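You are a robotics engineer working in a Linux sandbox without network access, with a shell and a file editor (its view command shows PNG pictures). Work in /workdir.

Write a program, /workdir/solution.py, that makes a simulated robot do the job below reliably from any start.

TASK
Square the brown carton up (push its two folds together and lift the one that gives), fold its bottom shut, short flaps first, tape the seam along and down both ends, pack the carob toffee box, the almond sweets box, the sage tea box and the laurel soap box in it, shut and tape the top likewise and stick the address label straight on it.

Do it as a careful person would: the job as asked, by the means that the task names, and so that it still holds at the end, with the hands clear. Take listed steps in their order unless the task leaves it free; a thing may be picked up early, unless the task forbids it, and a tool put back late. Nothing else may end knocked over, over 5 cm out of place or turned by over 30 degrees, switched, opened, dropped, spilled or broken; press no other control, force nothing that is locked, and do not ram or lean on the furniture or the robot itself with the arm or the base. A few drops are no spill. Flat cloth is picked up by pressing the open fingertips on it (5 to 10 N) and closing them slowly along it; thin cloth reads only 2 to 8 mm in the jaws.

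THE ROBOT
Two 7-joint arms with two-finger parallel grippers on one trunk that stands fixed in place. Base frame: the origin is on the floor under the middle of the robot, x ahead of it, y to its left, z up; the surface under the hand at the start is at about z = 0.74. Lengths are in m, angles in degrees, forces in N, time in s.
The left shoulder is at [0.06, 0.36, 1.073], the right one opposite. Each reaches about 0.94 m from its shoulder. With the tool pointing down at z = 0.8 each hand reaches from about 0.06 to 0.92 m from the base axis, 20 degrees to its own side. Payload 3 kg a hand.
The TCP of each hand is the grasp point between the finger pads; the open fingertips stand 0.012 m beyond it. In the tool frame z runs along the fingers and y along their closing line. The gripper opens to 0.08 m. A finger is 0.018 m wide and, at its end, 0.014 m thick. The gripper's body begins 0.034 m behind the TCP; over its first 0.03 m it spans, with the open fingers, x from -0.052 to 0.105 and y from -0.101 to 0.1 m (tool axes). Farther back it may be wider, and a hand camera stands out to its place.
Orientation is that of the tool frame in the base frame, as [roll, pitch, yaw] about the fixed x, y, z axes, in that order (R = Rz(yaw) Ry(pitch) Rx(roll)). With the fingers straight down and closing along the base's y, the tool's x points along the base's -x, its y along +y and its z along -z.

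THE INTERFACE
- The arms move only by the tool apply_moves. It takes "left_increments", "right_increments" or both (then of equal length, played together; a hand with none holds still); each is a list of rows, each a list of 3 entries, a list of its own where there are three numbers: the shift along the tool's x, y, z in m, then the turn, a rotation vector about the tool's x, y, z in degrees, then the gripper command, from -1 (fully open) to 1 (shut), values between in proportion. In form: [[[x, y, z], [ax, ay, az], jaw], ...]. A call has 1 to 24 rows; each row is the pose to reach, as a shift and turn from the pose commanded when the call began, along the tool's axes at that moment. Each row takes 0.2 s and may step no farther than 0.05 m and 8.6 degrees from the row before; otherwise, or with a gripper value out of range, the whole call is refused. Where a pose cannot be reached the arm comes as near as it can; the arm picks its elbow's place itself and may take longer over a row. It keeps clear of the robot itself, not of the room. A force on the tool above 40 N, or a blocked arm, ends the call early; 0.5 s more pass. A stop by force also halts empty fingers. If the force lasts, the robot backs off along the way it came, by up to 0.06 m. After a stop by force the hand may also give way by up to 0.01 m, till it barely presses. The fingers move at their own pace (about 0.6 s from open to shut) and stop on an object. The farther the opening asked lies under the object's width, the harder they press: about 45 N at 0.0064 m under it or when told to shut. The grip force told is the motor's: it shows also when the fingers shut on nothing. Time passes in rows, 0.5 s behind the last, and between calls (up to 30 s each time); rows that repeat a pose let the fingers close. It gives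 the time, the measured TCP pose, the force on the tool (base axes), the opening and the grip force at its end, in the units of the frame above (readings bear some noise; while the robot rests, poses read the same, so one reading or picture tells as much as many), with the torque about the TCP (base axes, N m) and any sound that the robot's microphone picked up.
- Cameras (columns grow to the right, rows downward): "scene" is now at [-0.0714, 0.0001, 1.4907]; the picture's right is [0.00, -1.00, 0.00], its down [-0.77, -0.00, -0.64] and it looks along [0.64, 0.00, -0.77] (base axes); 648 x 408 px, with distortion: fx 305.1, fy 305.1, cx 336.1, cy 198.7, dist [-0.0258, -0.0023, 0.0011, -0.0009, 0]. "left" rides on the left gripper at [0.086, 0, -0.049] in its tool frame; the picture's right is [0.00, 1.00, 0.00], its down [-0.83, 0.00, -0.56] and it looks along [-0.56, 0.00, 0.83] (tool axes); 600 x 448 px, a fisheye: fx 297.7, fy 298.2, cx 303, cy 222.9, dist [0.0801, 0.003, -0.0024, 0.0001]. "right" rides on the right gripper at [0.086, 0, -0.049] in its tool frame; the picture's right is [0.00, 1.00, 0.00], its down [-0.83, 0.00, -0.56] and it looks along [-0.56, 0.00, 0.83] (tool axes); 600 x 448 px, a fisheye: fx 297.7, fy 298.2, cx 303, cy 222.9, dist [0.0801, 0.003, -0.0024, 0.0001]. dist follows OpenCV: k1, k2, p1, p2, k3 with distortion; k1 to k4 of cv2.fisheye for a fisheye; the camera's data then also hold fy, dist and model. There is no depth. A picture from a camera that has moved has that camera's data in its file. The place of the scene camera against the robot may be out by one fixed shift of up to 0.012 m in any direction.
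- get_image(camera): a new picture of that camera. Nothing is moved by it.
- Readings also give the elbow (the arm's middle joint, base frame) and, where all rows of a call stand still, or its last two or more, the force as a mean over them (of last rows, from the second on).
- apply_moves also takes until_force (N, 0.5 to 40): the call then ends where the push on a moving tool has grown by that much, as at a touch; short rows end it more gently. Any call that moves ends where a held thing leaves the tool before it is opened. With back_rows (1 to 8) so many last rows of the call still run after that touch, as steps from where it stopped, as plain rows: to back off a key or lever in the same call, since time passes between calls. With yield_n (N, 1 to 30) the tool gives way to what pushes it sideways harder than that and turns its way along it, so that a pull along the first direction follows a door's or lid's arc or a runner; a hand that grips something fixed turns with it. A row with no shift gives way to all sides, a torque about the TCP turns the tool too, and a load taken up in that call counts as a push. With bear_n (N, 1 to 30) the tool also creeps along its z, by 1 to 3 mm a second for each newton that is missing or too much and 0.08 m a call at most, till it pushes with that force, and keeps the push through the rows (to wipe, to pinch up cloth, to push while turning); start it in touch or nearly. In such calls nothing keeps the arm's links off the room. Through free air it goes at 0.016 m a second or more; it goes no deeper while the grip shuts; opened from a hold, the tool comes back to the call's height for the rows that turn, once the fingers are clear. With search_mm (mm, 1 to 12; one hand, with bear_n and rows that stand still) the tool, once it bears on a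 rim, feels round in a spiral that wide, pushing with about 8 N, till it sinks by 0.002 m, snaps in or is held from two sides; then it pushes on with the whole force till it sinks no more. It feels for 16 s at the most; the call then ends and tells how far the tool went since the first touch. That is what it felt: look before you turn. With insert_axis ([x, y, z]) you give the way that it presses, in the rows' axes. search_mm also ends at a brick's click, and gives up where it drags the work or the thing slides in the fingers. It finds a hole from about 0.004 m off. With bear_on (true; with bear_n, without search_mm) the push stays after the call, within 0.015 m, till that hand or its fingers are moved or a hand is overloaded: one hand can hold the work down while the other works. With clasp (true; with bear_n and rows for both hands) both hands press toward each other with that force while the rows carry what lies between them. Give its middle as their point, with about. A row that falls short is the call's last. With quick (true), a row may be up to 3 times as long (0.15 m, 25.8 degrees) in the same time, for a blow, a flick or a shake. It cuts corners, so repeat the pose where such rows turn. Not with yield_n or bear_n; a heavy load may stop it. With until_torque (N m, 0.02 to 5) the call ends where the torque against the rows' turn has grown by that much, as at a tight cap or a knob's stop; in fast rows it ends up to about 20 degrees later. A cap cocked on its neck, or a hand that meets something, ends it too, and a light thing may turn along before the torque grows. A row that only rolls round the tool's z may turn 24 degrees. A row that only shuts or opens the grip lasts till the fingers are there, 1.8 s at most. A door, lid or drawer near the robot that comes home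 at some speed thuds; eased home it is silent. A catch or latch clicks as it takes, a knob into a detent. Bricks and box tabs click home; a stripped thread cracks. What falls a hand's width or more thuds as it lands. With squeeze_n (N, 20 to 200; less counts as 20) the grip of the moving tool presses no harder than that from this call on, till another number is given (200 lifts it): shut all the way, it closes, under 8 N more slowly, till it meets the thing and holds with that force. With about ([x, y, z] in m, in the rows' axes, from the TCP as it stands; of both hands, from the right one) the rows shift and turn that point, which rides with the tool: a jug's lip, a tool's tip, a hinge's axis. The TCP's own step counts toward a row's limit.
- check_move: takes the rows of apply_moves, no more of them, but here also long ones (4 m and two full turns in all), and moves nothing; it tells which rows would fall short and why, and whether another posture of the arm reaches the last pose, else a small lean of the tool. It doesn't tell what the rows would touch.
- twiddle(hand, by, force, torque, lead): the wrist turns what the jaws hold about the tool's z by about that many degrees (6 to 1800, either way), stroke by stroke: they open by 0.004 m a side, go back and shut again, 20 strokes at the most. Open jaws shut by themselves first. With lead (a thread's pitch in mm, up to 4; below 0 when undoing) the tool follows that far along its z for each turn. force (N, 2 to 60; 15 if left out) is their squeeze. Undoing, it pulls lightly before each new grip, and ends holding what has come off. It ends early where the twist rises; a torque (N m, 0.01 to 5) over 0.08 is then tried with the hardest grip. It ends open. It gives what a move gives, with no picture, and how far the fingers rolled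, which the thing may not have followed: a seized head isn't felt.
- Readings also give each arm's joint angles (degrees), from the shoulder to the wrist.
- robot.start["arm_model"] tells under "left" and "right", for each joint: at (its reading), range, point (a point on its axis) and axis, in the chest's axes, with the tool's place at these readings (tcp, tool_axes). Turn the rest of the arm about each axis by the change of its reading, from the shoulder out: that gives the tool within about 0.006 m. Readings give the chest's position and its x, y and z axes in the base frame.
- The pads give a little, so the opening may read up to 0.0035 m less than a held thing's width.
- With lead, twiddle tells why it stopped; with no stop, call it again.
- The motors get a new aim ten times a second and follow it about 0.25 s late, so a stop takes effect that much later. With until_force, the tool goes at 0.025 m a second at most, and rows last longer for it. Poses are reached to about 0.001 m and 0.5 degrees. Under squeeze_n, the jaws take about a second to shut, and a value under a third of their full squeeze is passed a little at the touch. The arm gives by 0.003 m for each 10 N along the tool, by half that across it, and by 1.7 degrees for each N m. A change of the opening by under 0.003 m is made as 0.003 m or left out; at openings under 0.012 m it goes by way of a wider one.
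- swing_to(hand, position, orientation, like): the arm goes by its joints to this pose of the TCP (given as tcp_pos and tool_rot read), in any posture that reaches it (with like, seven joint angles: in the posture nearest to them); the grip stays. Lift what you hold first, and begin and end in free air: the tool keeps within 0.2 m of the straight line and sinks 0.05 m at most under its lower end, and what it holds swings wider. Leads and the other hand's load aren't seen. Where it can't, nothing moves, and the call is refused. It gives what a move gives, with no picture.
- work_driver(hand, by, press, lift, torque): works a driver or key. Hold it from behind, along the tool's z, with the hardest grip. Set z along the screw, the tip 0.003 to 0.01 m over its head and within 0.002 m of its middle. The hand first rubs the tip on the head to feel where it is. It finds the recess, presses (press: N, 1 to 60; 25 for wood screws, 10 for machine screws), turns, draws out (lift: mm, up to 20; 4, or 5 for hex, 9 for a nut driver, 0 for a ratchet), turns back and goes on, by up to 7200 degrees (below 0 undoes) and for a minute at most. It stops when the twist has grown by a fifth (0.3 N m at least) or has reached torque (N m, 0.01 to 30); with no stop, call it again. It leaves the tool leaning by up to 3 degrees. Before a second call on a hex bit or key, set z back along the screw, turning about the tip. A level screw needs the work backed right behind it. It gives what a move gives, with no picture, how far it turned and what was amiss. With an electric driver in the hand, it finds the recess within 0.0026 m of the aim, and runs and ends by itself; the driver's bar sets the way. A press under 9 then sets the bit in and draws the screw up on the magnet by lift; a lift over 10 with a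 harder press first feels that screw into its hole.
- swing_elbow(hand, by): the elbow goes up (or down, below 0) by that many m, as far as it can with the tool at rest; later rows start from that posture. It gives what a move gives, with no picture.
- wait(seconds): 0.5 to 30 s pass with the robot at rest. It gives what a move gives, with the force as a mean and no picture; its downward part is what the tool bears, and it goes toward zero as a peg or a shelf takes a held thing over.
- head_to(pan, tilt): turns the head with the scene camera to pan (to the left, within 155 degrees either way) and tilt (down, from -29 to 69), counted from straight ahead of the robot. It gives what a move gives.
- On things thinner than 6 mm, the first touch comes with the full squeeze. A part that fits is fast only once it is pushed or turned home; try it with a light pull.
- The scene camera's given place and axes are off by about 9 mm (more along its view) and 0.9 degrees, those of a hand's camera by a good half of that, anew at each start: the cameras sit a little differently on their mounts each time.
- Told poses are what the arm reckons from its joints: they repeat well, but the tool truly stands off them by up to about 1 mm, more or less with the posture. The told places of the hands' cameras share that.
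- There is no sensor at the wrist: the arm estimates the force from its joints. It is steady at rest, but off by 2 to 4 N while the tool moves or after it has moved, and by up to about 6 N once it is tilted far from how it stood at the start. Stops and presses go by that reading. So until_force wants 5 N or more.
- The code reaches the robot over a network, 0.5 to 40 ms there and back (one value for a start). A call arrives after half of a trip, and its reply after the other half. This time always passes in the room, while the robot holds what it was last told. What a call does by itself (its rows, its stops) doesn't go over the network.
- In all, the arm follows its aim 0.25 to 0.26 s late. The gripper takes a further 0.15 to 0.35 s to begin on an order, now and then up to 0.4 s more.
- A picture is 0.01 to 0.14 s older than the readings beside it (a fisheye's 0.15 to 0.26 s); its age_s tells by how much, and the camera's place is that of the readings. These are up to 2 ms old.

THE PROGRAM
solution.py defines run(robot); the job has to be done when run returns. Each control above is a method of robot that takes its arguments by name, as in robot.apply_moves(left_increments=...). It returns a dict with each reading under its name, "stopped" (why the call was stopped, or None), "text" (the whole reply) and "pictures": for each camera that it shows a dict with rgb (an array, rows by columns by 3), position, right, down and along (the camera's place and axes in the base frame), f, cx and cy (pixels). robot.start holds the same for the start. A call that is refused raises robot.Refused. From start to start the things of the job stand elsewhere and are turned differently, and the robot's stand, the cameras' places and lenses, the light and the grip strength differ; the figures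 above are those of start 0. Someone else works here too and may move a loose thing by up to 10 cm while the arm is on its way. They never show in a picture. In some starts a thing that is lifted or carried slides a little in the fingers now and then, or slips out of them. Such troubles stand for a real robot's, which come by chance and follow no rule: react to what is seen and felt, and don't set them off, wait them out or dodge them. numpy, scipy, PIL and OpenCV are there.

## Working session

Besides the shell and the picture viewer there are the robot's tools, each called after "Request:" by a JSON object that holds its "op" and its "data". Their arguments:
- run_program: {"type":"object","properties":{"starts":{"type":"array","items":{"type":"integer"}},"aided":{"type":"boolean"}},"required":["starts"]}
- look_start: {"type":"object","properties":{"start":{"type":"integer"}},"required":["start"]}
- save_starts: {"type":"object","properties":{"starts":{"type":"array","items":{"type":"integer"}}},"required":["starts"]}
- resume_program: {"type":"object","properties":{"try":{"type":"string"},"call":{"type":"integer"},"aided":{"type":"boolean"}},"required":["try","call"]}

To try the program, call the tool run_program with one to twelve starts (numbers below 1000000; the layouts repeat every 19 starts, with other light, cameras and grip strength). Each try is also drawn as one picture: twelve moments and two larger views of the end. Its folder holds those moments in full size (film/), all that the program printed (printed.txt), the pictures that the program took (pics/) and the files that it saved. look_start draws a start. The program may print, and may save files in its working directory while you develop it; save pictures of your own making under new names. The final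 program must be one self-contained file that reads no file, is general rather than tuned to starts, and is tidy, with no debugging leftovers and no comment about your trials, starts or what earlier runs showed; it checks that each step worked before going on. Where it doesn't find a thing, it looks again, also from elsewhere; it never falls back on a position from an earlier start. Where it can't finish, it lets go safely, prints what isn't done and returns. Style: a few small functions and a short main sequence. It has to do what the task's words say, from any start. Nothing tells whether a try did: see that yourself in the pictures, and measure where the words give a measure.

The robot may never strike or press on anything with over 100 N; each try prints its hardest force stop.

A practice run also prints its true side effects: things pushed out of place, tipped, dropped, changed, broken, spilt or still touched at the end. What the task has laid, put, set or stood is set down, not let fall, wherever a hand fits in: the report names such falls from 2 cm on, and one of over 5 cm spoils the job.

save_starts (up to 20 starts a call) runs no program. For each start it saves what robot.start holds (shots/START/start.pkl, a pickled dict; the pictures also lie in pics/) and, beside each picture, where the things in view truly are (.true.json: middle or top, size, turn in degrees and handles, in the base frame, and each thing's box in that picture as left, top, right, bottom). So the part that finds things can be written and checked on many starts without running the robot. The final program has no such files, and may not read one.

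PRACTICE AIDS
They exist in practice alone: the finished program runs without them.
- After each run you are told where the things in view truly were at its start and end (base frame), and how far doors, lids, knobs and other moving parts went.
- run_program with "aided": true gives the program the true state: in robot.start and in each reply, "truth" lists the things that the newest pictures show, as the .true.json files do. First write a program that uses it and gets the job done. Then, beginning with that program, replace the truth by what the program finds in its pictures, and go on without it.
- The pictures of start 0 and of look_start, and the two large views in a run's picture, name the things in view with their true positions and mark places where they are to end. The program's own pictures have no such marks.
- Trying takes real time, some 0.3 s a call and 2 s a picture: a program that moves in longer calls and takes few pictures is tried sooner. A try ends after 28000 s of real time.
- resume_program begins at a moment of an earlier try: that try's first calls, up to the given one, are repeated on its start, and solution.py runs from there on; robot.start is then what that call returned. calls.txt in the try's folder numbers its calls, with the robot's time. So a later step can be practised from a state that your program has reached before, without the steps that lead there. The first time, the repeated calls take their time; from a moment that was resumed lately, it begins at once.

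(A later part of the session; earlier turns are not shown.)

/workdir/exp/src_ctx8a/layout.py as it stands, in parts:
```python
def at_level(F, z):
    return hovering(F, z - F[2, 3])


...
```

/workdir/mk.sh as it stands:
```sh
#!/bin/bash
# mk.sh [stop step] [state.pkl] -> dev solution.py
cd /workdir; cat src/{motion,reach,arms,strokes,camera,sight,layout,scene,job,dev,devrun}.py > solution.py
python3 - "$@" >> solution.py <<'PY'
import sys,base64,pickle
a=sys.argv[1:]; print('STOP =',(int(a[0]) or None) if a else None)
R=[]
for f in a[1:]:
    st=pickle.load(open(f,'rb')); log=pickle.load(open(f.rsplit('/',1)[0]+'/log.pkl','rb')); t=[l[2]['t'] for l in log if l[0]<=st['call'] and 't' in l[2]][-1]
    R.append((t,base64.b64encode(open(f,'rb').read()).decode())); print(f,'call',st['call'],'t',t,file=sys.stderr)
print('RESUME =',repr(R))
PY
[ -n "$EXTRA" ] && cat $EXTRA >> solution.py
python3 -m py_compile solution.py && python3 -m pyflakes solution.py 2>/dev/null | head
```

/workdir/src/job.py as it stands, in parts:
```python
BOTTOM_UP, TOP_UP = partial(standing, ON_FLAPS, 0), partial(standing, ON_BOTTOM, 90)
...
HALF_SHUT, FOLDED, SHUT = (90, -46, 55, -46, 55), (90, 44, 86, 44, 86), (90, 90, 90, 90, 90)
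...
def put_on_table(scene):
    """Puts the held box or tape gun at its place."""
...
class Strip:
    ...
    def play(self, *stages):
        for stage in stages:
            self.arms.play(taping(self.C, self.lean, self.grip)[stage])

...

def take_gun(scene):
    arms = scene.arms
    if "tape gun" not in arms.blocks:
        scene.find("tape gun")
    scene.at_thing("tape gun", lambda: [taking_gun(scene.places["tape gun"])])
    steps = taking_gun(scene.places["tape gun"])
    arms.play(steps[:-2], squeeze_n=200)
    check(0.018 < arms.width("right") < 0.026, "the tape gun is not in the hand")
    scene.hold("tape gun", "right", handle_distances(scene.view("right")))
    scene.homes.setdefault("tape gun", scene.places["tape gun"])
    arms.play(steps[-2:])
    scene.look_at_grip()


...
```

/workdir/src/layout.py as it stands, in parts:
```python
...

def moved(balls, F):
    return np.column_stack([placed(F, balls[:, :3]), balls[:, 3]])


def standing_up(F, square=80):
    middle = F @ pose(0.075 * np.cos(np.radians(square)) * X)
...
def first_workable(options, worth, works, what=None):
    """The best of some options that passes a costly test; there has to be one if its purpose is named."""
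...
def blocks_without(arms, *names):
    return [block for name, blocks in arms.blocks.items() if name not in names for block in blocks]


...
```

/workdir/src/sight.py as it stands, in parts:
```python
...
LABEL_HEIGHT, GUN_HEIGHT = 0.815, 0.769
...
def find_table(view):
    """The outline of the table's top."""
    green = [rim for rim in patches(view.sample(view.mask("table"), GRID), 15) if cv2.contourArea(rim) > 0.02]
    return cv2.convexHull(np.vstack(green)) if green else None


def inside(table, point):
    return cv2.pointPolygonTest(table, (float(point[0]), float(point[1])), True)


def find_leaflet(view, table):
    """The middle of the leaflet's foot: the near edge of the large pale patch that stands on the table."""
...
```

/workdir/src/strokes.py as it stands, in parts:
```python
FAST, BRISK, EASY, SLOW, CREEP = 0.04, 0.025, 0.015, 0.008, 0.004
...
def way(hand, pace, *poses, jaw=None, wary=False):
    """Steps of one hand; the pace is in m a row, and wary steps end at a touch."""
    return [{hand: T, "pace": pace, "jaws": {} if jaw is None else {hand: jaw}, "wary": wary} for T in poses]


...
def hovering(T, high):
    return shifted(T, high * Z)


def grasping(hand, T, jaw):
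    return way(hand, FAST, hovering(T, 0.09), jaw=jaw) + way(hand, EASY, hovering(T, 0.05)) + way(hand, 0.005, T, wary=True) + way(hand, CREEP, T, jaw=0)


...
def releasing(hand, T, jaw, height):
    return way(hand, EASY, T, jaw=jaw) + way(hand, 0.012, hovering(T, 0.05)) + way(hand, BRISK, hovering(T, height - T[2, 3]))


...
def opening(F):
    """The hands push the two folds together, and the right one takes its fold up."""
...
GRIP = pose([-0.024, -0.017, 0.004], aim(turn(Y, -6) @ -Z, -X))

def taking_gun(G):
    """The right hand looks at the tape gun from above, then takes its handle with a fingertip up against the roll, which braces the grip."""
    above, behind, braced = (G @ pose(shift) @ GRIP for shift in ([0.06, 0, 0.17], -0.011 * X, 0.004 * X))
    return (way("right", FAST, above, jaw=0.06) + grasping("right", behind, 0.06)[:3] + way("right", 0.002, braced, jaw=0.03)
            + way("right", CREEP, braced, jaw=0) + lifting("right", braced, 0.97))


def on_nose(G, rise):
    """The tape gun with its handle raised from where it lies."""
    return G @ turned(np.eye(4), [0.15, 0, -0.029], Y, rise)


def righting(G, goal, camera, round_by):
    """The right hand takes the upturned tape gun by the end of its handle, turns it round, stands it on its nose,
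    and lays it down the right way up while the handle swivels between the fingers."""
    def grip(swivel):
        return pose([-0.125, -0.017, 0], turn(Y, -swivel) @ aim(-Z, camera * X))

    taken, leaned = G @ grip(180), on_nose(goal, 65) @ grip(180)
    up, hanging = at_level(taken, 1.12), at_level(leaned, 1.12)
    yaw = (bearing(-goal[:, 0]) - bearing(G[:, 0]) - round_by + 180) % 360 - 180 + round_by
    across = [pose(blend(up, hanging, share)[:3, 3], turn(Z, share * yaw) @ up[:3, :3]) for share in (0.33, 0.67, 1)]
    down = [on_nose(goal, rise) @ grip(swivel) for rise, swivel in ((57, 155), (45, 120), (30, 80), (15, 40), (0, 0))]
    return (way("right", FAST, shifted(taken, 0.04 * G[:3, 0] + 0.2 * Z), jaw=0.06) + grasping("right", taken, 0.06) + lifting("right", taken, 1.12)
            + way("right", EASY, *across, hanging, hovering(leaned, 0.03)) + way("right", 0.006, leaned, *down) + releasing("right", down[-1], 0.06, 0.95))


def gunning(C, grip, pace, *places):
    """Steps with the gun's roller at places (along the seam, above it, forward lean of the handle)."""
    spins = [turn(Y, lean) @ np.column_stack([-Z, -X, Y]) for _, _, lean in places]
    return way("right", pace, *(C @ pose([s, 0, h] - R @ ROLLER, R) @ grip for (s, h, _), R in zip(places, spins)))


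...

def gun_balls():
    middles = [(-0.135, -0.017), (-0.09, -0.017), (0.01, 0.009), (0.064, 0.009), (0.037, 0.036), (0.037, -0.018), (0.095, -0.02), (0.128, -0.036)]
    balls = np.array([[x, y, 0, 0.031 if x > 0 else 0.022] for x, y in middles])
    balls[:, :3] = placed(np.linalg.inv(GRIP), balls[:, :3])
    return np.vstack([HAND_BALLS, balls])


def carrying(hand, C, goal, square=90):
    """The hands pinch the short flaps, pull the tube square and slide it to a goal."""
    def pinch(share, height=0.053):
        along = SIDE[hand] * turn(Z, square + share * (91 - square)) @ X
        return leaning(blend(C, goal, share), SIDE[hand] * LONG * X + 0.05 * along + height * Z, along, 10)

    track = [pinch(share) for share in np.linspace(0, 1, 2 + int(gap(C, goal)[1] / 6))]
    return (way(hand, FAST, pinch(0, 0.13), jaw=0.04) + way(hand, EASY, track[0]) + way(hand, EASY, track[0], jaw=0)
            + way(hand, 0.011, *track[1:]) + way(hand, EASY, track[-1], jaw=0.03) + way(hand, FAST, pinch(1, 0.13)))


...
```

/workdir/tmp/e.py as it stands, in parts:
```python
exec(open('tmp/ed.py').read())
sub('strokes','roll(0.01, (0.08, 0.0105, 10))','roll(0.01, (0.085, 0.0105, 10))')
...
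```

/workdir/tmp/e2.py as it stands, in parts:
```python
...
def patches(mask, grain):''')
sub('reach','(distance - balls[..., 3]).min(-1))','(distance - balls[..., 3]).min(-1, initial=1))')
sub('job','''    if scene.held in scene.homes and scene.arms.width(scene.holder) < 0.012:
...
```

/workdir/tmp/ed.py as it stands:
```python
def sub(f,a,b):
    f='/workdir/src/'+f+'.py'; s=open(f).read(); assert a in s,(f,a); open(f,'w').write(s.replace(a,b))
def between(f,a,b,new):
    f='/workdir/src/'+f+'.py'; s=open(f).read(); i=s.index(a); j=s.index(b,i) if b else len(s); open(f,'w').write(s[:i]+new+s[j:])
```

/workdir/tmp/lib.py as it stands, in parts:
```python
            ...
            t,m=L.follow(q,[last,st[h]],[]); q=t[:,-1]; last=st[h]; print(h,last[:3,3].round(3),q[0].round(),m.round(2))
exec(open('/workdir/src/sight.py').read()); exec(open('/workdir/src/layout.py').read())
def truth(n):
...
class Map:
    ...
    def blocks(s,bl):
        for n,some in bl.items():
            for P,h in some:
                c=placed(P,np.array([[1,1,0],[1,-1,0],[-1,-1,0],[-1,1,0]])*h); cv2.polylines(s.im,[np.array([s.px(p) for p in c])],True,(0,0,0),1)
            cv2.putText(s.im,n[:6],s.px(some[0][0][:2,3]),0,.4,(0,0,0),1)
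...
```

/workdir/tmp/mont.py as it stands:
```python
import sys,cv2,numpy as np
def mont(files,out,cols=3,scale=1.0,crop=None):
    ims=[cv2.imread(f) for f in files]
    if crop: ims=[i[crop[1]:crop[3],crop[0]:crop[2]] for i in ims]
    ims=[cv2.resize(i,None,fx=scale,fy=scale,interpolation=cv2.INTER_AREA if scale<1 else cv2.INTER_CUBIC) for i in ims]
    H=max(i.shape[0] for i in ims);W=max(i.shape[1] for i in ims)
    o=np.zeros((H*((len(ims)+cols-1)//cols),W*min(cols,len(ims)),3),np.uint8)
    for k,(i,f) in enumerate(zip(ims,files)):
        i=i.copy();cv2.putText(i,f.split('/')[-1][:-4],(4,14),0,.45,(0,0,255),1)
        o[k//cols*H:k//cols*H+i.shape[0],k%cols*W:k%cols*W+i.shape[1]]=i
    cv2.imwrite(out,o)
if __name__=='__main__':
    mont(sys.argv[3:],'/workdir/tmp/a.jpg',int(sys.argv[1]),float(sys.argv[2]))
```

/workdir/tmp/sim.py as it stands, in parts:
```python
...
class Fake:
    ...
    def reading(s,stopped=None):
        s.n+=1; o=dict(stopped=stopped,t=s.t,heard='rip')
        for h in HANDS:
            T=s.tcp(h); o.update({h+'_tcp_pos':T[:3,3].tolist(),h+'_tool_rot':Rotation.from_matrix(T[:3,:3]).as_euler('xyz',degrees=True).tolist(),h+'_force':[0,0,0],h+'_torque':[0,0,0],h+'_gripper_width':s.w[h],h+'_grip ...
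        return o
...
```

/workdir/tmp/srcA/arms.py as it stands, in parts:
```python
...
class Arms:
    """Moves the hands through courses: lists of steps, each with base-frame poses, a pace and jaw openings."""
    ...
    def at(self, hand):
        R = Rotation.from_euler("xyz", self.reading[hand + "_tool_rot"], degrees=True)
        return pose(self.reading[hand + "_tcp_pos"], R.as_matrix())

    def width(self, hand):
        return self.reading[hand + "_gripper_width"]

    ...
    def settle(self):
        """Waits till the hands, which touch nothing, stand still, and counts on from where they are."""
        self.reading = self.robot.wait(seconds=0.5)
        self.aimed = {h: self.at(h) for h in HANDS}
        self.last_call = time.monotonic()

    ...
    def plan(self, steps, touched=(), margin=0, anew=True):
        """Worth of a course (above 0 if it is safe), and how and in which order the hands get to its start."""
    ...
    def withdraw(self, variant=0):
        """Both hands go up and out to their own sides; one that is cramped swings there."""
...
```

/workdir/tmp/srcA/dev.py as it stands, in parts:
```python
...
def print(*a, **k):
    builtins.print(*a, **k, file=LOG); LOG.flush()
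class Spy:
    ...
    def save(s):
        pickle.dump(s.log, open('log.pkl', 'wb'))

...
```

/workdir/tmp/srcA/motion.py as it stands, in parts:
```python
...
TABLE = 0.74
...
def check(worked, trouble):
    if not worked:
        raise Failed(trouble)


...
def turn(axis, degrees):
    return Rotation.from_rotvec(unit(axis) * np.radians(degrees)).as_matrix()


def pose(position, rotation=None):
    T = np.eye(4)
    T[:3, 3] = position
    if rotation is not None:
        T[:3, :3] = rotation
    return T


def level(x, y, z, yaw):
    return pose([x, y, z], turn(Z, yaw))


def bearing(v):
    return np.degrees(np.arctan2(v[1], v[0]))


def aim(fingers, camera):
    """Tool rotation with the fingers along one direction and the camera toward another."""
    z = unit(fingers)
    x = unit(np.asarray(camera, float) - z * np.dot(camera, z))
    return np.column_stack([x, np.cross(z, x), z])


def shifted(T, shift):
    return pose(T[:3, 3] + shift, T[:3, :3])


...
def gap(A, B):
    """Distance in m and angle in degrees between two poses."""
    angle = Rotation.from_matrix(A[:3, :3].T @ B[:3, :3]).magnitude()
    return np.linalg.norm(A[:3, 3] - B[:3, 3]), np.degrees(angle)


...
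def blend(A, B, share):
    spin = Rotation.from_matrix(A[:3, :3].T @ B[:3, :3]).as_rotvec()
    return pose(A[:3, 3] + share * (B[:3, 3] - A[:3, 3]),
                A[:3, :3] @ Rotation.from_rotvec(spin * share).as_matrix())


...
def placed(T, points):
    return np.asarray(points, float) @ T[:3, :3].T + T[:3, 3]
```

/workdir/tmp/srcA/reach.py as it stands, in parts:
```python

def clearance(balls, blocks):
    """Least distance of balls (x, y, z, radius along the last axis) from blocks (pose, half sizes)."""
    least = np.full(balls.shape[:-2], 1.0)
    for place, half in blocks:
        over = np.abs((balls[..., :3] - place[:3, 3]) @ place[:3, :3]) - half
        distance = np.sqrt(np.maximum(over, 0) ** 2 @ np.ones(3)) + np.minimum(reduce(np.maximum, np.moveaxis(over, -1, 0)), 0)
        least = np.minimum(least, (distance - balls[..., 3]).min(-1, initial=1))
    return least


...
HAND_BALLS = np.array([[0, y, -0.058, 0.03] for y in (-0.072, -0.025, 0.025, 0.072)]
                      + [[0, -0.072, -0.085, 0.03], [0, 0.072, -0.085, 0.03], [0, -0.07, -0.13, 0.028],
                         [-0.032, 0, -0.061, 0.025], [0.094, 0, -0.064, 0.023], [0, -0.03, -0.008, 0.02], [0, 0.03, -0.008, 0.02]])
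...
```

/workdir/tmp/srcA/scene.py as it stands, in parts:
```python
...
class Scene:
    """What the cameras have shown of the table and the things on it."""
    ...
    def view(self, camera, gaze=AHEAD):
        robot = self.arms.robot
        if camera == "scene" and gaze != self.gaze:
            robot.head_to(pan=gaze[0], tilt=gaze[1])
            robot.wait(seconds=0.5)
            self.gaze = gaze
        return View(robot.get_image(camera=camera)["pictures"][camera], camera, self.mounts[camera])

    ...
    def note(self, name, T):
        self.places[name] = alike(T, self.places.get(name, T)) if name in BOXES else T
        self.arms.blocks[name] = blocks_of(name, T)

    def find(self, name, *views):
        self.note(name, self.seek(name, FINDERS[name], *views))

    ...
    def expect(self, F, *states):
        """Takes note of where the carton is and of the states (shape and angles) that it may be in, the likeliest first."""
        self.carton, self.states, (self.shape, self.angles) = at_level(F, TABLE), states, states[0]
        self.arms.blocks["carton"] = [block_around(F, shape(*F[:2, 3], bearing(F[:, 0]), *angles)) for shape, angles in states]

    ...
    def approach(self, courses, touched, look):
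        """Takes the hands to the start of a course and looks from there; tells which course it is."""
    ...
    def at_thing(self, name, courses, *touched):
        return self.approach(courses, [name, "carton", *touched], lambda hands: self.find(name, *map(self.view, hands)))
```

```bash
cd /workdir; cat > tmp/e1.py <<'EOF'
exec(open('tmp/ed.py').read())
between('strokes','def righting','def gunning','''def righting(G, goal):
    """The right hand takes the upturned tape gun by the end of its handle, turns it round, stands it on its nose,
    and lays it down the right way up while the handle swivels between the fingers."""
    def grip(swivel):
        return pose([-0.125, -0.017, 0], turn(Y, -swivel) @ aim(-Z, X))

    taken, leaned = G @ grip(180), on_nose(goal, 65) @ grip(180)
    up, hanging = at_level(taken, 1.22), at_level(leaned, 1.12)
    yaw = (bearing(goal[:, 0]) - bearing(G[:, 0]) + 90) % 360 - 270
    across = [pose(blend(up, at_level(hanging, 1.22), share)[:3, 3], turn(Z, share * yaw) @ up[:3, :3]) for share in (0.33, 0.67, 1)]
    down = [on_nose(goal, rise) @ grip(swivel) for rise, swivel in ((57, 155), (45, 120), (30, 80), (15, 40), (0, 0))]
    return (way("right", FAST, shifted(taken, 0.1 * G[:3, 0] + 0.2 * Z), jaw=0.06) + grasping("right", taken, 0.06) + way("right", SLOW, hovering(taken, 0.2))
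            + way("right", EASY, up, *across, hanging, hovering(leaned, 0.04)) + way("right", 0.006, leaned, *down) + releasing("right", down[-1], 0.06, 0.95))


''')
between('strokes','def gun_balls','def carrying','')
sub('strokes','''

def taking_gun(G):''','''GUN_BALLS = np.array([[x, -0.017, 0, 0.022] for x in (-0.135, -0.09)]
                     + [[x, y, 0, 0.031] for x, y in ((0.01, 0.009), (0.064, 0.009), (0.037, 0.036), (0.037, -0.018), (0.095, -0.02), (0.128, -0.036))])
ARMED_BALLS = np.vstack([HAND_BALLS, moved(GUN_BALLS, np.linalg.inv(GRIP))])


def taking_gun(G):''')
sub('layout','''def moved(balls, F):
    return np.column_stack([placed(F, balls[:, :3]), balls[:, 3]])


''','')
sub('motion','''def clearance(balls''','''def moved(balls, F):
    return np.column_stack([placed(F, balls[:, :3]), balls[:, 3]])


def clearance(balls''')
for f in ('layout','scene'): sub(f,'gun_balls()','ARMED_BALLS')
s=open('src/layout.py').read()
open('src/layout.py','w').write(s+'''

def choose_bed(arms, table, G, home):
    """Where the upturned tape gun can be laid the right way up, and taken again."""
    others = blocks_without(arms, "tape gun")
    body = np.vstack([moved(GUN_BALLS, on_nose(np.eye(4), rise)) for rise in range(0, 121, 20)])

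    def worth(goal):
        balls = moved(body, goal)
        borne = min(inside(table, ball[:3]) for ball in balls[:len(GUN_BALLS)])
        return min(0.08, clearance(balls, others)) + min(0.1, borne) - 0.05 * gap(goal, home)[0] - 2e-4 * abs(bearing(goal[:, 0]) - 65)

    goals = [level(x, y, GUN_HEIGHT, yaw) for x in np.arange(0.35, 0.76, 0.05) for y in np.arange(-0.8, -0.34, 0.05) for yaw in (-150, -120, 40, 65, 90, 120, 180)]
    return first_workable(goals, worth, lambda goal: all(arms.plan(steps, ["tape gun"], 0.2)[0] > 0 for steps in (righting(G, goal), taking_gun(goal))),
                          "turn the tape gun over")
''')
sub('job','''def take_gun(scene):
    arms = scene.arms
    if "tape gun" not in arms.blocks:
        scene.find("tape gun")
    scene.at_thing("tape gun", lambda: [taking_gun(scene.places["tape gun"])])
''','''def right_gun(scene):
    """Turns a tape gun back that has fallen on its other side."""
    arms = scene.arms
    arms.withdraw()
    goal = choose_bed(arms, scene.table, scene.places["tape gun"], scene.homes.get("tape gun", scene.places["tape gun"]))
    scene.approach(lambda: [righting(scene.places["tape gun"], goal)], ["tape gun"], lambda hands: scene.find("tape gun", scene.view("right")))
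    steps = righting(scene.places["tape gun"], goal)
    arms.play(steps[:5], squeeze_n=20)
    check(0.018 < arms.width("right") < 0.026, "the tape gun is not in the hand")
    arms.blocks.pop("tape gun")
    arms.play(steps[5:])
    arms.settle()
    scene.find("tape gun", scene.view("right"))


def take_gun(scene):
    arms = scene.arms
    if "tape gun" not in arms.blocks:
        scene.find("tape gun")
    if upturned(scene.places["tape gun"]):
        right_gun(scene)
    check(not upturned(scene.places["tape gun"]), "the tape gun lies the wrong way up")
    scene.at_thing("tape gun", lambda: [taking_gun(scene.places["tape gun"])])
''')
sub('strokes','''def on_nose(G''','''def upturned(G):
    return G[2, 2] < 0


def on_nose(G''')
EOF
python3 tmp/e1.py; grep -n "GUN_BALLS = " -B3 -A5 src/strokes.py; cat src/dev.py; sed -n 300,325p runs/097_start84/calls.txt | tr '\n' ';'
```

```text
199-
200-ROLLER = np.array([0.142, -0.049, 0])
201-GRIP = pose([-0.024, -0.017, 0.004], aim(turn(Y, -6) @ -Z, -X))
202:GUN_BALLS = np.array([[x, -0.017, 0, 0.022] for x in (-0.135, -0.09)]
203-                     + [[x, y, 0, 0.031] for x, y in ((0.01, 0.009), (0.064, 0.009), (0.037, 0.036), (0.037, -0.018), (0.095, -0.02), (0.128, -0.036))])
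204-ARMED_BALLS = np.vstack([HAND_BALLS, moved(GUN_BALLS, np.linalg.inv(GRIP))])
205-
206-
207-def taking_gun(G):

# ---------------- dev helpers ----------------
import pickle, time
np.set_printoptions(precision=4, suppress=True, linewidth=200)
import builtins
LOG = open('log.txt', 'w')
def print(*a, **k):
    builtins.print(*a, **k, file=LOG); LOG.flush()
class Spy:
    def __init__(s, robot):
        s.r = robot; s.start = robot.start; s.Refused = robot.Refused; s.n = 0; s.truth = {}; s.log = []; s.verbose = True
        s.take(robot.start)
        s.first = robot.start if 'arm_model' in robot.start else MODEL
    def take(s, o):
        s.fresh = {t['name'].replace('brown carton ', ''): t for t in o.get('truth', [])}
        s.truth.update(s.fresh)
    def __getattr__(s, name):
        def call(**k):
            try: o = getattr(s.r, name)(**k)
            except s.Refused as e: print('  REFUSED', str(e)[:330]); raise
            s.n += 1; s.take(o)
            s.log.append((s.n, name, {a: b for a, b in o.items() if a not in ('pictures', 'text')}))
            if s.verbose and 't' in o:
                hs = [h for h in HANDS if h + '_increments' in k or k.get('hand') == h] or HANDS
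                f = lambda v, d=3: '[' + ' '.join(f'{x:.{d}f}' for x in v) + ']'
                extra = [l for l in o['text'].split('\n') if not l.startswith(('t:', 'left_', 'right_', 'chest', 'head', 'left joints', 'right joints', 'stops so far'))]
                extra = [l[:130] for l in extra]
                print(f"#{s.n} {o['t']:.0f}s {name[:5]}", *[f"{h[0].upper()}{f(o[h+'_tcp_pos'])} F{f(o[h+'_force'],1)} w{o[h+'_gripper_width']*1000:.0f}" + (f" q{f(o[h+'_joint angles'],0)}" if s.verbose > 1 else '') for h in hs], s.angles(), *extra)
            elif s.verbose and name == 'get_image':
                print(f"#{s.n} pic {k['camera']}", s.angles())
            return o
        return call
    def angles(s):
        return ' '.join(''.join(w[0] for w in n.split()[:2]) + f"{t['now']:.1f}" for n, t in sorted(s.fresh.items()) if 'now' in t)
    def show(s, *names):
        for n, t in s.fresh.items():
            if any(m in n for m in names): print('   ', {a: b for a, b in t.items() if a != 'box'})
    def save(s):
        pickle.dump(s.log, open('log.pkl', 'wb'))

def run(robot):
    spy = Spy(robot)
    try:
        main(spy)
    except Exception:
        import traceback; print(traceback.format_exc()); builtins.print(traceback.format_exc()[-600:])
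    spy.save()
    print('END', spy.n)

CAM = np.array([[0, 1, 0], [-.8266, 0, -.5628], [-.5628, 0, .8266]]).T
def eye_pose(cam, target, right):
    cam = np.array(cam, float); al = unit(np.array(target) - cam)
    r = unit(np.array(right, float) - al * np.dot(right, al)); R = np.array([r, np.cross(al, r), al]).T @ CAM.T
    u, _, vt = np.linalg.svd(R); R = u @ vt
    return pose(cam - R @ np.array([.086, 0, -.049]), R)

MODEL={'arm_model': {'left': {'at': [6.88, 0.76, 2.13, 116.18, -0.03, 63.05, 9.04], 'range': [[-164.0, 164.0], [-99.0, 99.0], [-164.0, 164.0], [6.0, 174.0], [-164.0, 164.0], [-33.0, 179.0], [-209.0, 119.0]], 'point': [[0.06, 0.36, 0.0], [0.06, 0.36, 0.0], [0.0642, 0.3595, 0.316], [0.1456, 0.3466, 0.3149], [0.5207, 0.287, 0.2144], [0.5207, 0.287, 0.2144], [0.6076, 0.2732, 0.1075]], 'axis': [[0.0, 0.0, -1.0], [0.1198, 0.9928, 0.0], [-0.0132, 0.0016, -0.9999], [0.1567, 0.9876, -0.0005], [-0.8804, 0.1399, 0.4531], [0.157, 0.9876, 0.0], [-0.0002, 0.0001, 1.0]], 'slides': [False, False, False, False, False, False, False], 'tcp': [0.6076, 0.2732, 0.0075], 'tool_axes': [[-1.0, -0.0002, -0.0002], [-0.0002, 1.0, -0.0001], [0.0002, -0.0001, -1.0]]}, 'right': {'at': [10.23, -3.97, 4.94, 135.65, 0.46, 48.3, 14.88], 'range': [[-164.0, 164.0], [-99.0, 99.0], [-164.0, 164.0], [6.0, 174.0], [-164.0, 164.0], [-33.0, 179.0], [-209.0, 119.0]], 'point': [[0.06, -0.36, 0.0], [0.06, -0.36, 0.0], [0.0385, -0.3639, 0.3152], [0.1179, -0.3423, 0.3209], [0.4479, -0.2542, 0.1271], [0.4479, -0.2542, 0.1271], [0.533, -0.2316, 0.0201]], 'axis': [[0.0, 0.0, 1.0], [-0.1775, 0.9841, 0.0], [-0.0682, -0.0123, 0.9976], [-0.2614, 0.9652, -0.006], [0.7218, 0.1913, -0.6652], [-0.2563, 0.9666, 0.0], [0.0001, 0.0, -1.0]], 'slides': [False, False, False, False, False, False, False], 'tcp': [0.533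, -0.2316, -0.0799], 'tool_axes': [[-1.0, 0.0005, -0.0001], [0.0005, 1.0, 0.0], [0.0001, 0.0, -1.0]]}}, 'chest position': [-0.0001, 0.0001, 1.073], 'chest axes': [[1.0, 0.0004, 0.0], [-0.0004, 1.0, 0.0], [0.0, 0.0, 1.0]]}
300 464.9 s get_image;301 464.9 s get_image;302 471.1 s apply_moves;303 472.0 s apply_moves;304 473.0 s wait;305 473.1 s get_image;306 475.2 s apply_moves;307 476.4 s apply_moves;308 479.1 s apply_moves;309 482.0 s apply_moves;310 483.1 s apply_moves;311 483.1 s get_image;312 484.7 s apply_moves;313 487.4 s apply_moves;314 487.4 s get_image;315 490.4 s apply_moves;316 494.0 s apply_moves;317 495.1 s apply_moves;318 496.2 s apply_moves;319 497.3 s wait;320 503.0 s apply_moves;321 504.2 s apply_moves;322 504.2 s get_image;323 507.8 s apply_moves;324 508.7 s apply_moves;325 509.7 s wait;Traceback (most recent call last):
  File "/workdir/tmp/e1.py", line 32, in <module>
    sub('motion','''def clearance(balls''','''def moved(balls, F):
    ~~~^^^^^^^^^^^^^^^^^^^^^^^^^^^^^^^^^^^^^^^^^^^^^^^^^^^^^^^^^^^
        return np.column_stack([placed(F, balls[:, :3]), balls[:, 3]])
        ^^^^^^^^^^^^^^^^^^^^^^^^^^^^^^^^^^^^^^^^^^^^^^^^^^^^^^^^^^^^^^
    
    
    
    
    def clearance(balls''')
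    ^^^^^^^^^^^^^^^^^^^^^^^
  File "<string>", line 2, in sub
AssertionError: ('/workdir/src/motion.py', 'def clearance(balls')
```

```bash
cd /workdir; python3 - <<'EOF'
s=open('tmp/e1.py').read(); i=s.index("sub('motion'"); open('tmp/e1.py','w').write("exec(open('tmp/ed.py').read())\n"+s[i:].replace("sub('motion'","sub('reach'"))
EOF
python3 tmp/e1.py; cat > tmp/x.py <<'EOF'

def run(robot):
    global SPY, ARMS
    SPY = spy = Spy(robot); spy.start = spy.first; ARMS = arms = Arms(spy); scene = Scene(arms)
    view = scene.view("scene"); scene.table = find_table(view); L = find_leaflet(view, scene.table)
    scene.note("leaflet", level(.742, -.103, TABLE, -1)); scene.find("label", view)
    scene.expect(level(.448, -.168, TABLE, -137), (BOTTOM_UP, FOLDED)); scene.homes["tape gun"] = level(.545, -.537, GUN_HEIGHT, -4)
    old = Arms.move
    def move(s, paths, **k):
        n = len(paths["right"]) if list(paths) == ["right"] else 0
        if n > 8 and s.opening["right"] == 0:
            for i in range(0, n, 8):
                o = move(s, {"right": paths["right"][i:i + 8]}, **k)
                if o: return o
            return
        o = old(s, paths, **k)
        if s.opening["right"] == 0:
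            scene.view("scene", (-35, 40)); t = spy.fresh.get("red tape gun")
            if t: print("   gun", _mm(placed(np.linalg.inv(s.at("right")), t["centre"])), _mm(placed(np.linalg.inv(s.at("right")), t["handles"][0])), _mm(t["centre"]), t["yaw"], t["tilt"], s.reading["right_torque"])
        return o
    Arms.move = move
    try:
        scene.find("tape gun"); right_gun(scene); Arms.move = old
        take_gun(scene); put_on_table(scene)
    except Exception: print(traceback.format_exc())
    spy.save()
EOF
EXTRA=tmp/x.py ./mk.sh 0
```

```text
(no output)
```

Request:
{"op": "resume_program", "data": {"try": "097_start84", "call": 325, "aided": true}}

```text
start 84: the program ran to its end; ended at 528 s after 16 calls; force stops 0; side effects: pp gun is still touched; picture: runs/098_start84/film.png
truly, at the start (base frame, m): brown carton middle [0.485, -0.14, 0.742], turned -119.0 degrees; carob toffee box middle [0.36, 0.062, 0.756], turned -75.0 degrees; brown carton inside top [0.451, -0.121, 0.818], turned -119.0 degrees; almond sweets box middle [0.424, 0.171, 0.758], turned 0.0 degrees; sage tea box middle [0.429, 0.303, 0.76], turned -130.0 degrees; laurel soap box middle [0.499, 0.069, 0.755], turned -133.0 degrees; address label middle [0.605, 0.061, 0.815], turned -87.0 degrees; brown carton left top flap middle [0.567, -0.157, 0.748], turned to 0.0 degrees (shut 90.0, open 0.0); brown carton front top flap middle [0.558, -0.181, 0.742], turned to 0.0 degrees (shut 90.0, open 0.0); brown carton left wall middle [0.497, -0.118, 0.748], turned to 2.0 degrees (shut 90.0, open 0.0); brown carton back top flap middle [0.485, -0.312, 0.751], turned to 0.0 degrees (shut 90.0, open 0.0); brown carton back wall middle [0.412, -0.271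, 0.751], turned to 178.0 degrees (shut 90.0, open 0.0); leaflet middle [0.81, -0.104, 0.873], turned -91.0 degrees; brown carton left bottom flap middle [0.428, -0.079, 0.748], turned to 0.0 degrees (shut 90.0, open 0.0); label feeder middle [0.631, 0.063, 0.777], turned -87.0 degrees; brown carton front bottom flap middle [0.412, -0.099, 0.742], turned to 0.0 degrees (shut 90.0, open 0.0)
truly, at the end (base frame, m): brown carton middle [0.396, -0.112, 0.861], turned -137.0 degrees; carob toffee box middle [0.562, 0.259, 0.756], turned 0.0 degrees; almond sweets box middle [0.54, 0.38, 0.758], turned 0.0 degrees; sage tea box middle [0.429, 0.303, 0.76], turned -130.0 degrees; laurel soap box middle [0.693, 0.278, 0.755], turned 3.0 degrees; address label middle [0.605, 0.061, 0.815], turned -87.0 degrees; red tape gun middle [0.602, -0.654, 0.767], turned 32.0 degrees; brown carton right top flap middle [0.371, -0.239, 0.782], turned to -0.0 degrees (shut 90.0, open 0.0)
truly, parts that move: brown carton left top flap turns from 90 (shut) to 0 (open) degrees: 0 at the start, 0 to 0 on the way, -0 at the end; brown carton front top flap turns from 90 (shut) to 0 (open) degrees: 0 at the start, -2 to 1.7 on the way, 0.1 at the end; brown carton left wall turns from 90 (shut) to 0 (open) degrees: 2 at the start, 2 to 133.8 on the way, 87.7 at the end; brown carton back top flap turns from 90 (shut) to 0 (open) degrees: 0 at the start, 0 to 6.6 on the way, 1.8 at the end; brown carton back wall turns from 90 (shut) to 0 (open) degrees: 178 at the start, 46.2 to 178 on the way, 92.3 at the end; brown carton left bottom flap turns from 90 (shut) to 0 (open) degrees: 0 at the start, 0 to 107.7 on the way, 88.4 at the end; brown carton front bottom flap turns from 90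 (shut) to 0 (open) degrees: 0 at the start, -45.1 to 90.3 on the way, 41.9 at the end; brown carton back bottom flap turns from 90 (shut) to 0 (open) degrees: 0 at the start, -45.2 to 90.3 on the way, 49.4 at the end
```

```bash
cd /workdir; cut -c1-220 runs/098_start84/log.txt; ls runs/098_start84/pics | grep png; python3 tmp/mont.py 2 1 $(ls runs/098_start84/pics/*.png | tail -2) $(ls runs/098_start84/film/* | tail -2)
```

```text
#1 511s wait L[0.480 0.459 1.160] F[1.3 0.9 -2.0] w80 R[0.480 -0.461 1.159] F[0.6 0.5 -1.0] w0 bb49.4 bt1.8 bw92.3 fb41.9 lb88.4
#2 512s head_ L[0.480 0.459 1.160] F[1.3 0.8 -1.9] w80 R[0.480 -0.461 1.159] F[0.6 0.6 -0.9] w0 bb49.4 bt1.8 bw92.3 fb41.9 lb88.4
#3 513s wait L[0.480 0.459 1.160] F[1.2 0.8 -2.0] w80 R[0.480 -0.461 1.159] F[0.6 0.4 -0.9] w0 bb49.4 bt1.8 bw92.3 fb41.9 lb88.4
#4 pic scene bb49.4 bt1.8 bw92.3 fb41.9 lb88.4 rb88.6 rw87.7
  note leafle (0.742,-0.103,-1) 
  note label (0.586,0.063,1) err[-19 2] -1.6
#5 pic scene bb49.4 bt1.8 bw92.3 fb41.9 lb88.4 rb88.6 rw87.7
  note tape g (0.586,-0.631,31) 
#6 514s apply L[0.480 0.510 1.160] F[0.8 0.0 -1.3] w80 bb49.4 bt1.8 bw92.3 fb41.9 lb88.4 rb88.6 rw87.7
#7 516s apply R[0.480 -0.510 1.160] F[-0.9 0.9 -0.7] w80 bb49.4 bw92.3 fb41.9 rb88.6 rw87.7
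  WITHDRAW [] []
#8 518s apply R[0.480 -0.509 1.160] F[-0.5 1.0 -0.8] w60 bb49.4 bw92.3 fb41.9 rb88.6 rw87.7
#9 520s swing R[0.556 -0.630 1.137] F[0.2 0.6 -0.8] w60 
#10 522s apply R[0.555 -0.630 0.969] F[-0.1 0.6 0.2] w60 bb49.4 bt1.8 bw92.3 rb88.6 rw87.7
  enter right True dq [ 8  0 -8  0  0  0  0] [-24   1  -5 108   0  71 -60]
#11 523s wait L[0.480 0.509 1.160] F[0.4 -1.0 -1.1] w80 R[0.555 -0.629 0.969] F[-0.3 0.0 -0.3] w60 bb49.4 bt1.8 bw92.3 rb88.6 rw87.7
  ready 0 / 1 3.42 r2l0 0s
#12 pic right bb49.4 bt1.8 bw92.3 rb88.6 rw87.7
#13 pic scene bb49.4 bt1.8 bw92.3 rb88.6 rw87.7
  note tape g (0.584,-0.629,30) err[-19 26] -2.9
#14 524s apply R[0.466 -0.677 0.859] F[-0.2 0.2 0.6] w60 bw92.3 rw87.7
#15 526s apply R[0.467 -0.677 0.819] F[-0.2 0.7 0.9] w60 rt-0.0
#16 528s apply R[0.467 -0.678 0.789] F[-0.8 0.3 0.9] w60 rt-0.0 stopped in row 9 (right hand): the force on the tool changed by as much as was asked; the commanded pose now lies on the row's lin
  FAILED a move was stopped (stopped in row 9 (right hand): the force on the tool changed by as much as was asked; the commanded pose now lies on the row's lin run:2124 right_gun:1861 play:318 ['3.63 l0r0'] []
Traceback (most recent call last):
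  File "solution.py", line 2124, in run
    scene.find("tape gun"); right_gun(scene); Arms.move = old
                            ~~~~~~~~~^^^^^^^
  File "solution.py", line 1861, in right_gun
    arms.play(steps[:5], squeeze_n=20)
    ~~~~~~~~~^^^^^^^^^^^^^^^^^^^^^^^^^
  File "solution.py", line 318, in play
    raise Failed(f"a move was stopped ({stopped})")
<run_path>.Failed: a move was stopped (stopped in row 9 (right hand): the force on the tool changed by as much as was asked; the commanded pose now lies on the row's line, as far along as the tool got)

375_scene.png
376_scene.png
383_right.png
384_scene.png
```

View /workdir/tmp/a.jpg

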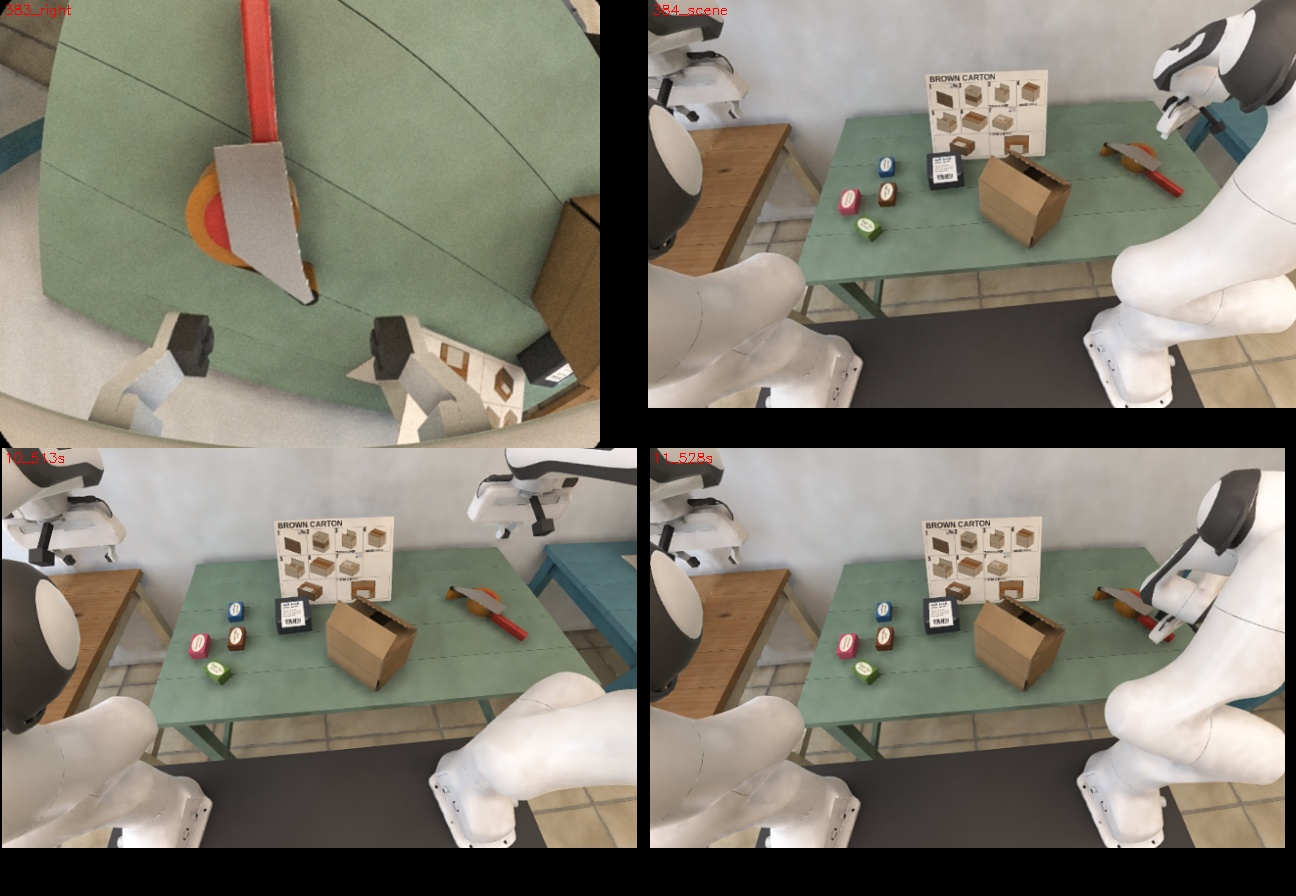

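```bash
cd /workdir; python3 - <<'EOF'
import pickle
for n,name,o in pickle.load(open('runs/098_start84/log.pkl','rb'))[:3]:
    print([t for t in o.get('truth',[]) if 'gun' in t['name']])
exec(open('tmp/ed.py').read())
sub('strokes','shifted(taken, 0.1 * G[:3, 0] + 0.2 * Z)','shifted(taken, 0.04 * G[:3, 0] + 0.22 * Z)')
sub('strokes','taken, leaned = G @ grip(180),','taken, leaned = hovering(G @ grip(180), -0.006),')
EOF
EXTRA=tmp/x.py ./mk.sh 0
```

```text
[]
[]
[]
```

Request:
{"op": "resume_program", "data": {"try": "097_start84", "call": 325, "aided": true}}

```text
start 84: the program ran to its end; ended at 605 s after 83 calls; force stops 0; side effects: none; picture: runs/099_start84/film.png
truly, at the start (base frame, m): brown carton middle [0.485, -0.14, 0.742], turned -119.0 degrees; carob toffee box middle [0.36, 0.062, 0.756], turned -75.0 degrees; brown carton inside top [0.451, -0.121, 0.818], turned -119.0 degrees; almond sweets box middle [0.424, 0.171, 0.758], turned 0.0 degrees; sage tea box middle [0.429, 0.303, 0.76], turned -130.0 degrees; laurel soap box middle [0.499, 0.069, 0.755], turned -133.0 degrees; address label middle [0.605, 0.061, 0.815], turned -87.0 degrees; brown carton left top flap middle [0.567, -0.157, 0.748], turned to 0.0 degrees (shut 90.0, open 0.0); brown carton front top flap middle [0.558, -0.181, 0.742], turned to 0.0 degrees (shut 90.0, open 0.0); brown carton left wall middle [0.497, -0.118, 0.748], turned to 2.0 degrees (shut 90.0, open 0.0); brown carton back top flap middle [0.485, -0.312, 0.751], turned to 0.0 degrees (shut 90.0, open 0.0); brown carton back wall middle [0.412, -0.271, 0.751], turned to 178.0 degrees (shut 90.0, open 0.0); leaflet middle [0.81, -0.104, 0.873], turned -91.0 degrees; brown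 carton left bottom flap middle [0.428, -0.079, 0.748], turned to 0.0 degrees (shut 90.0, open 0.0); label feeder middle [0.631, 0.063, 0.777], turned -87.0 degrees; brown carton front bottom flap middle [0.412, -0.099, 0.742], turned to 0.0 degrees (shut 90.0, open 0.0)
truly, at the end (base frame, m): brown carton middle [0.396, -0.112, 0.861], turned -137.0 degrees; carob toffee box middle [0.562, 0.259, 0.756], turned 0.0 degrees; almond sweets box middle [0.54, 0.38, 0.758], turned 0.0 degrees; sage tea box middle [0.429, 0.303, 0.76], turned -130.0 degrees; laurel soap box middle [0.693, 0.278, 0.755], turned 3.0 degrees; address label middle [0.605, 0.061, 0.815], turned -87.0 degrees; red tape gun middle [0.523, -0.519, 0.769], turned 65.0 degrees; brown carton back top flap middle [0.495, -0.228, 0.778], turned to 1.8 degrees (shut 90.0, open 0.0); brown carton back wall middle [0.496, -0.229, 0.861], turned to 92.3 degrees (shut 90.0, open 0.0); brown carton right top flap middle [0.371, -0.239, 0.782], turned to -0.0 degrees (shut 90.0, open 0.0); brown carton right wall middle [0.371, -0.24, 0.861], turned to 87.7 degrees (shut 90.0, open 0.0); brown carton back bottom flap middle [0.476, -0.207, 0.932], turned to 49.4 degrees (shut 90.0, open 0.0); brown carton right bottom flap middle [0.4, -0.215, 0.904], turned to 88.6 degrees (shut 90.0, open 0.0); brown carton left bottom flap middle [0.492, -0.126, 0.904], turned to 88.4 degrees (shut 90.0, open 0.0); brown carton left top flap middle [0.521, -0.101, 0.782], turned to -0.0 degrees (shut 90.0, open 0.0)
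truly, parts that move: brown carton left top flap turns from 90 (shut) to 0 (open) degrees: 0 at the start, 0 to 0 on the way, -0 at the end; brown carton front top flap turns from 90 (shut) to 0 (open) degrees: 0 at the start, 0 to 0 on the way, 0 at the end; brown carton left wall turns from 90 (shut) to 0 (open) degrees: 2 at the start, 2 to 87.7 on the way, 87.7 at the end; brown carton back top flap turns from 90 (shut) to 0 (open) degrees: 0 at the start, 0 to 1.8 on the way, 1.8 at the end; brown carton back wall turns from 90 (shut) to 0 (open) degrees: 178 at the start, 92.3 to 178 on the way, 92.3 at the end; brown carton left bottom flap turns from 90 (shut) to 0 (open) degrees: 0 at the start, 0 to 88.4 on the way, 88.4 at the end; brown carton front bottom flap turns from 90 (shut) to 0 (open) degrees: 0 at the start, 0 to 41.9 on the way, 41.9 at the end; brown carton back bottom flap turns from 90 (shut) to 0 (open) degrees: 49.4 at the start, 49.4 to 49.4 on the way, 49.4 at the end
```

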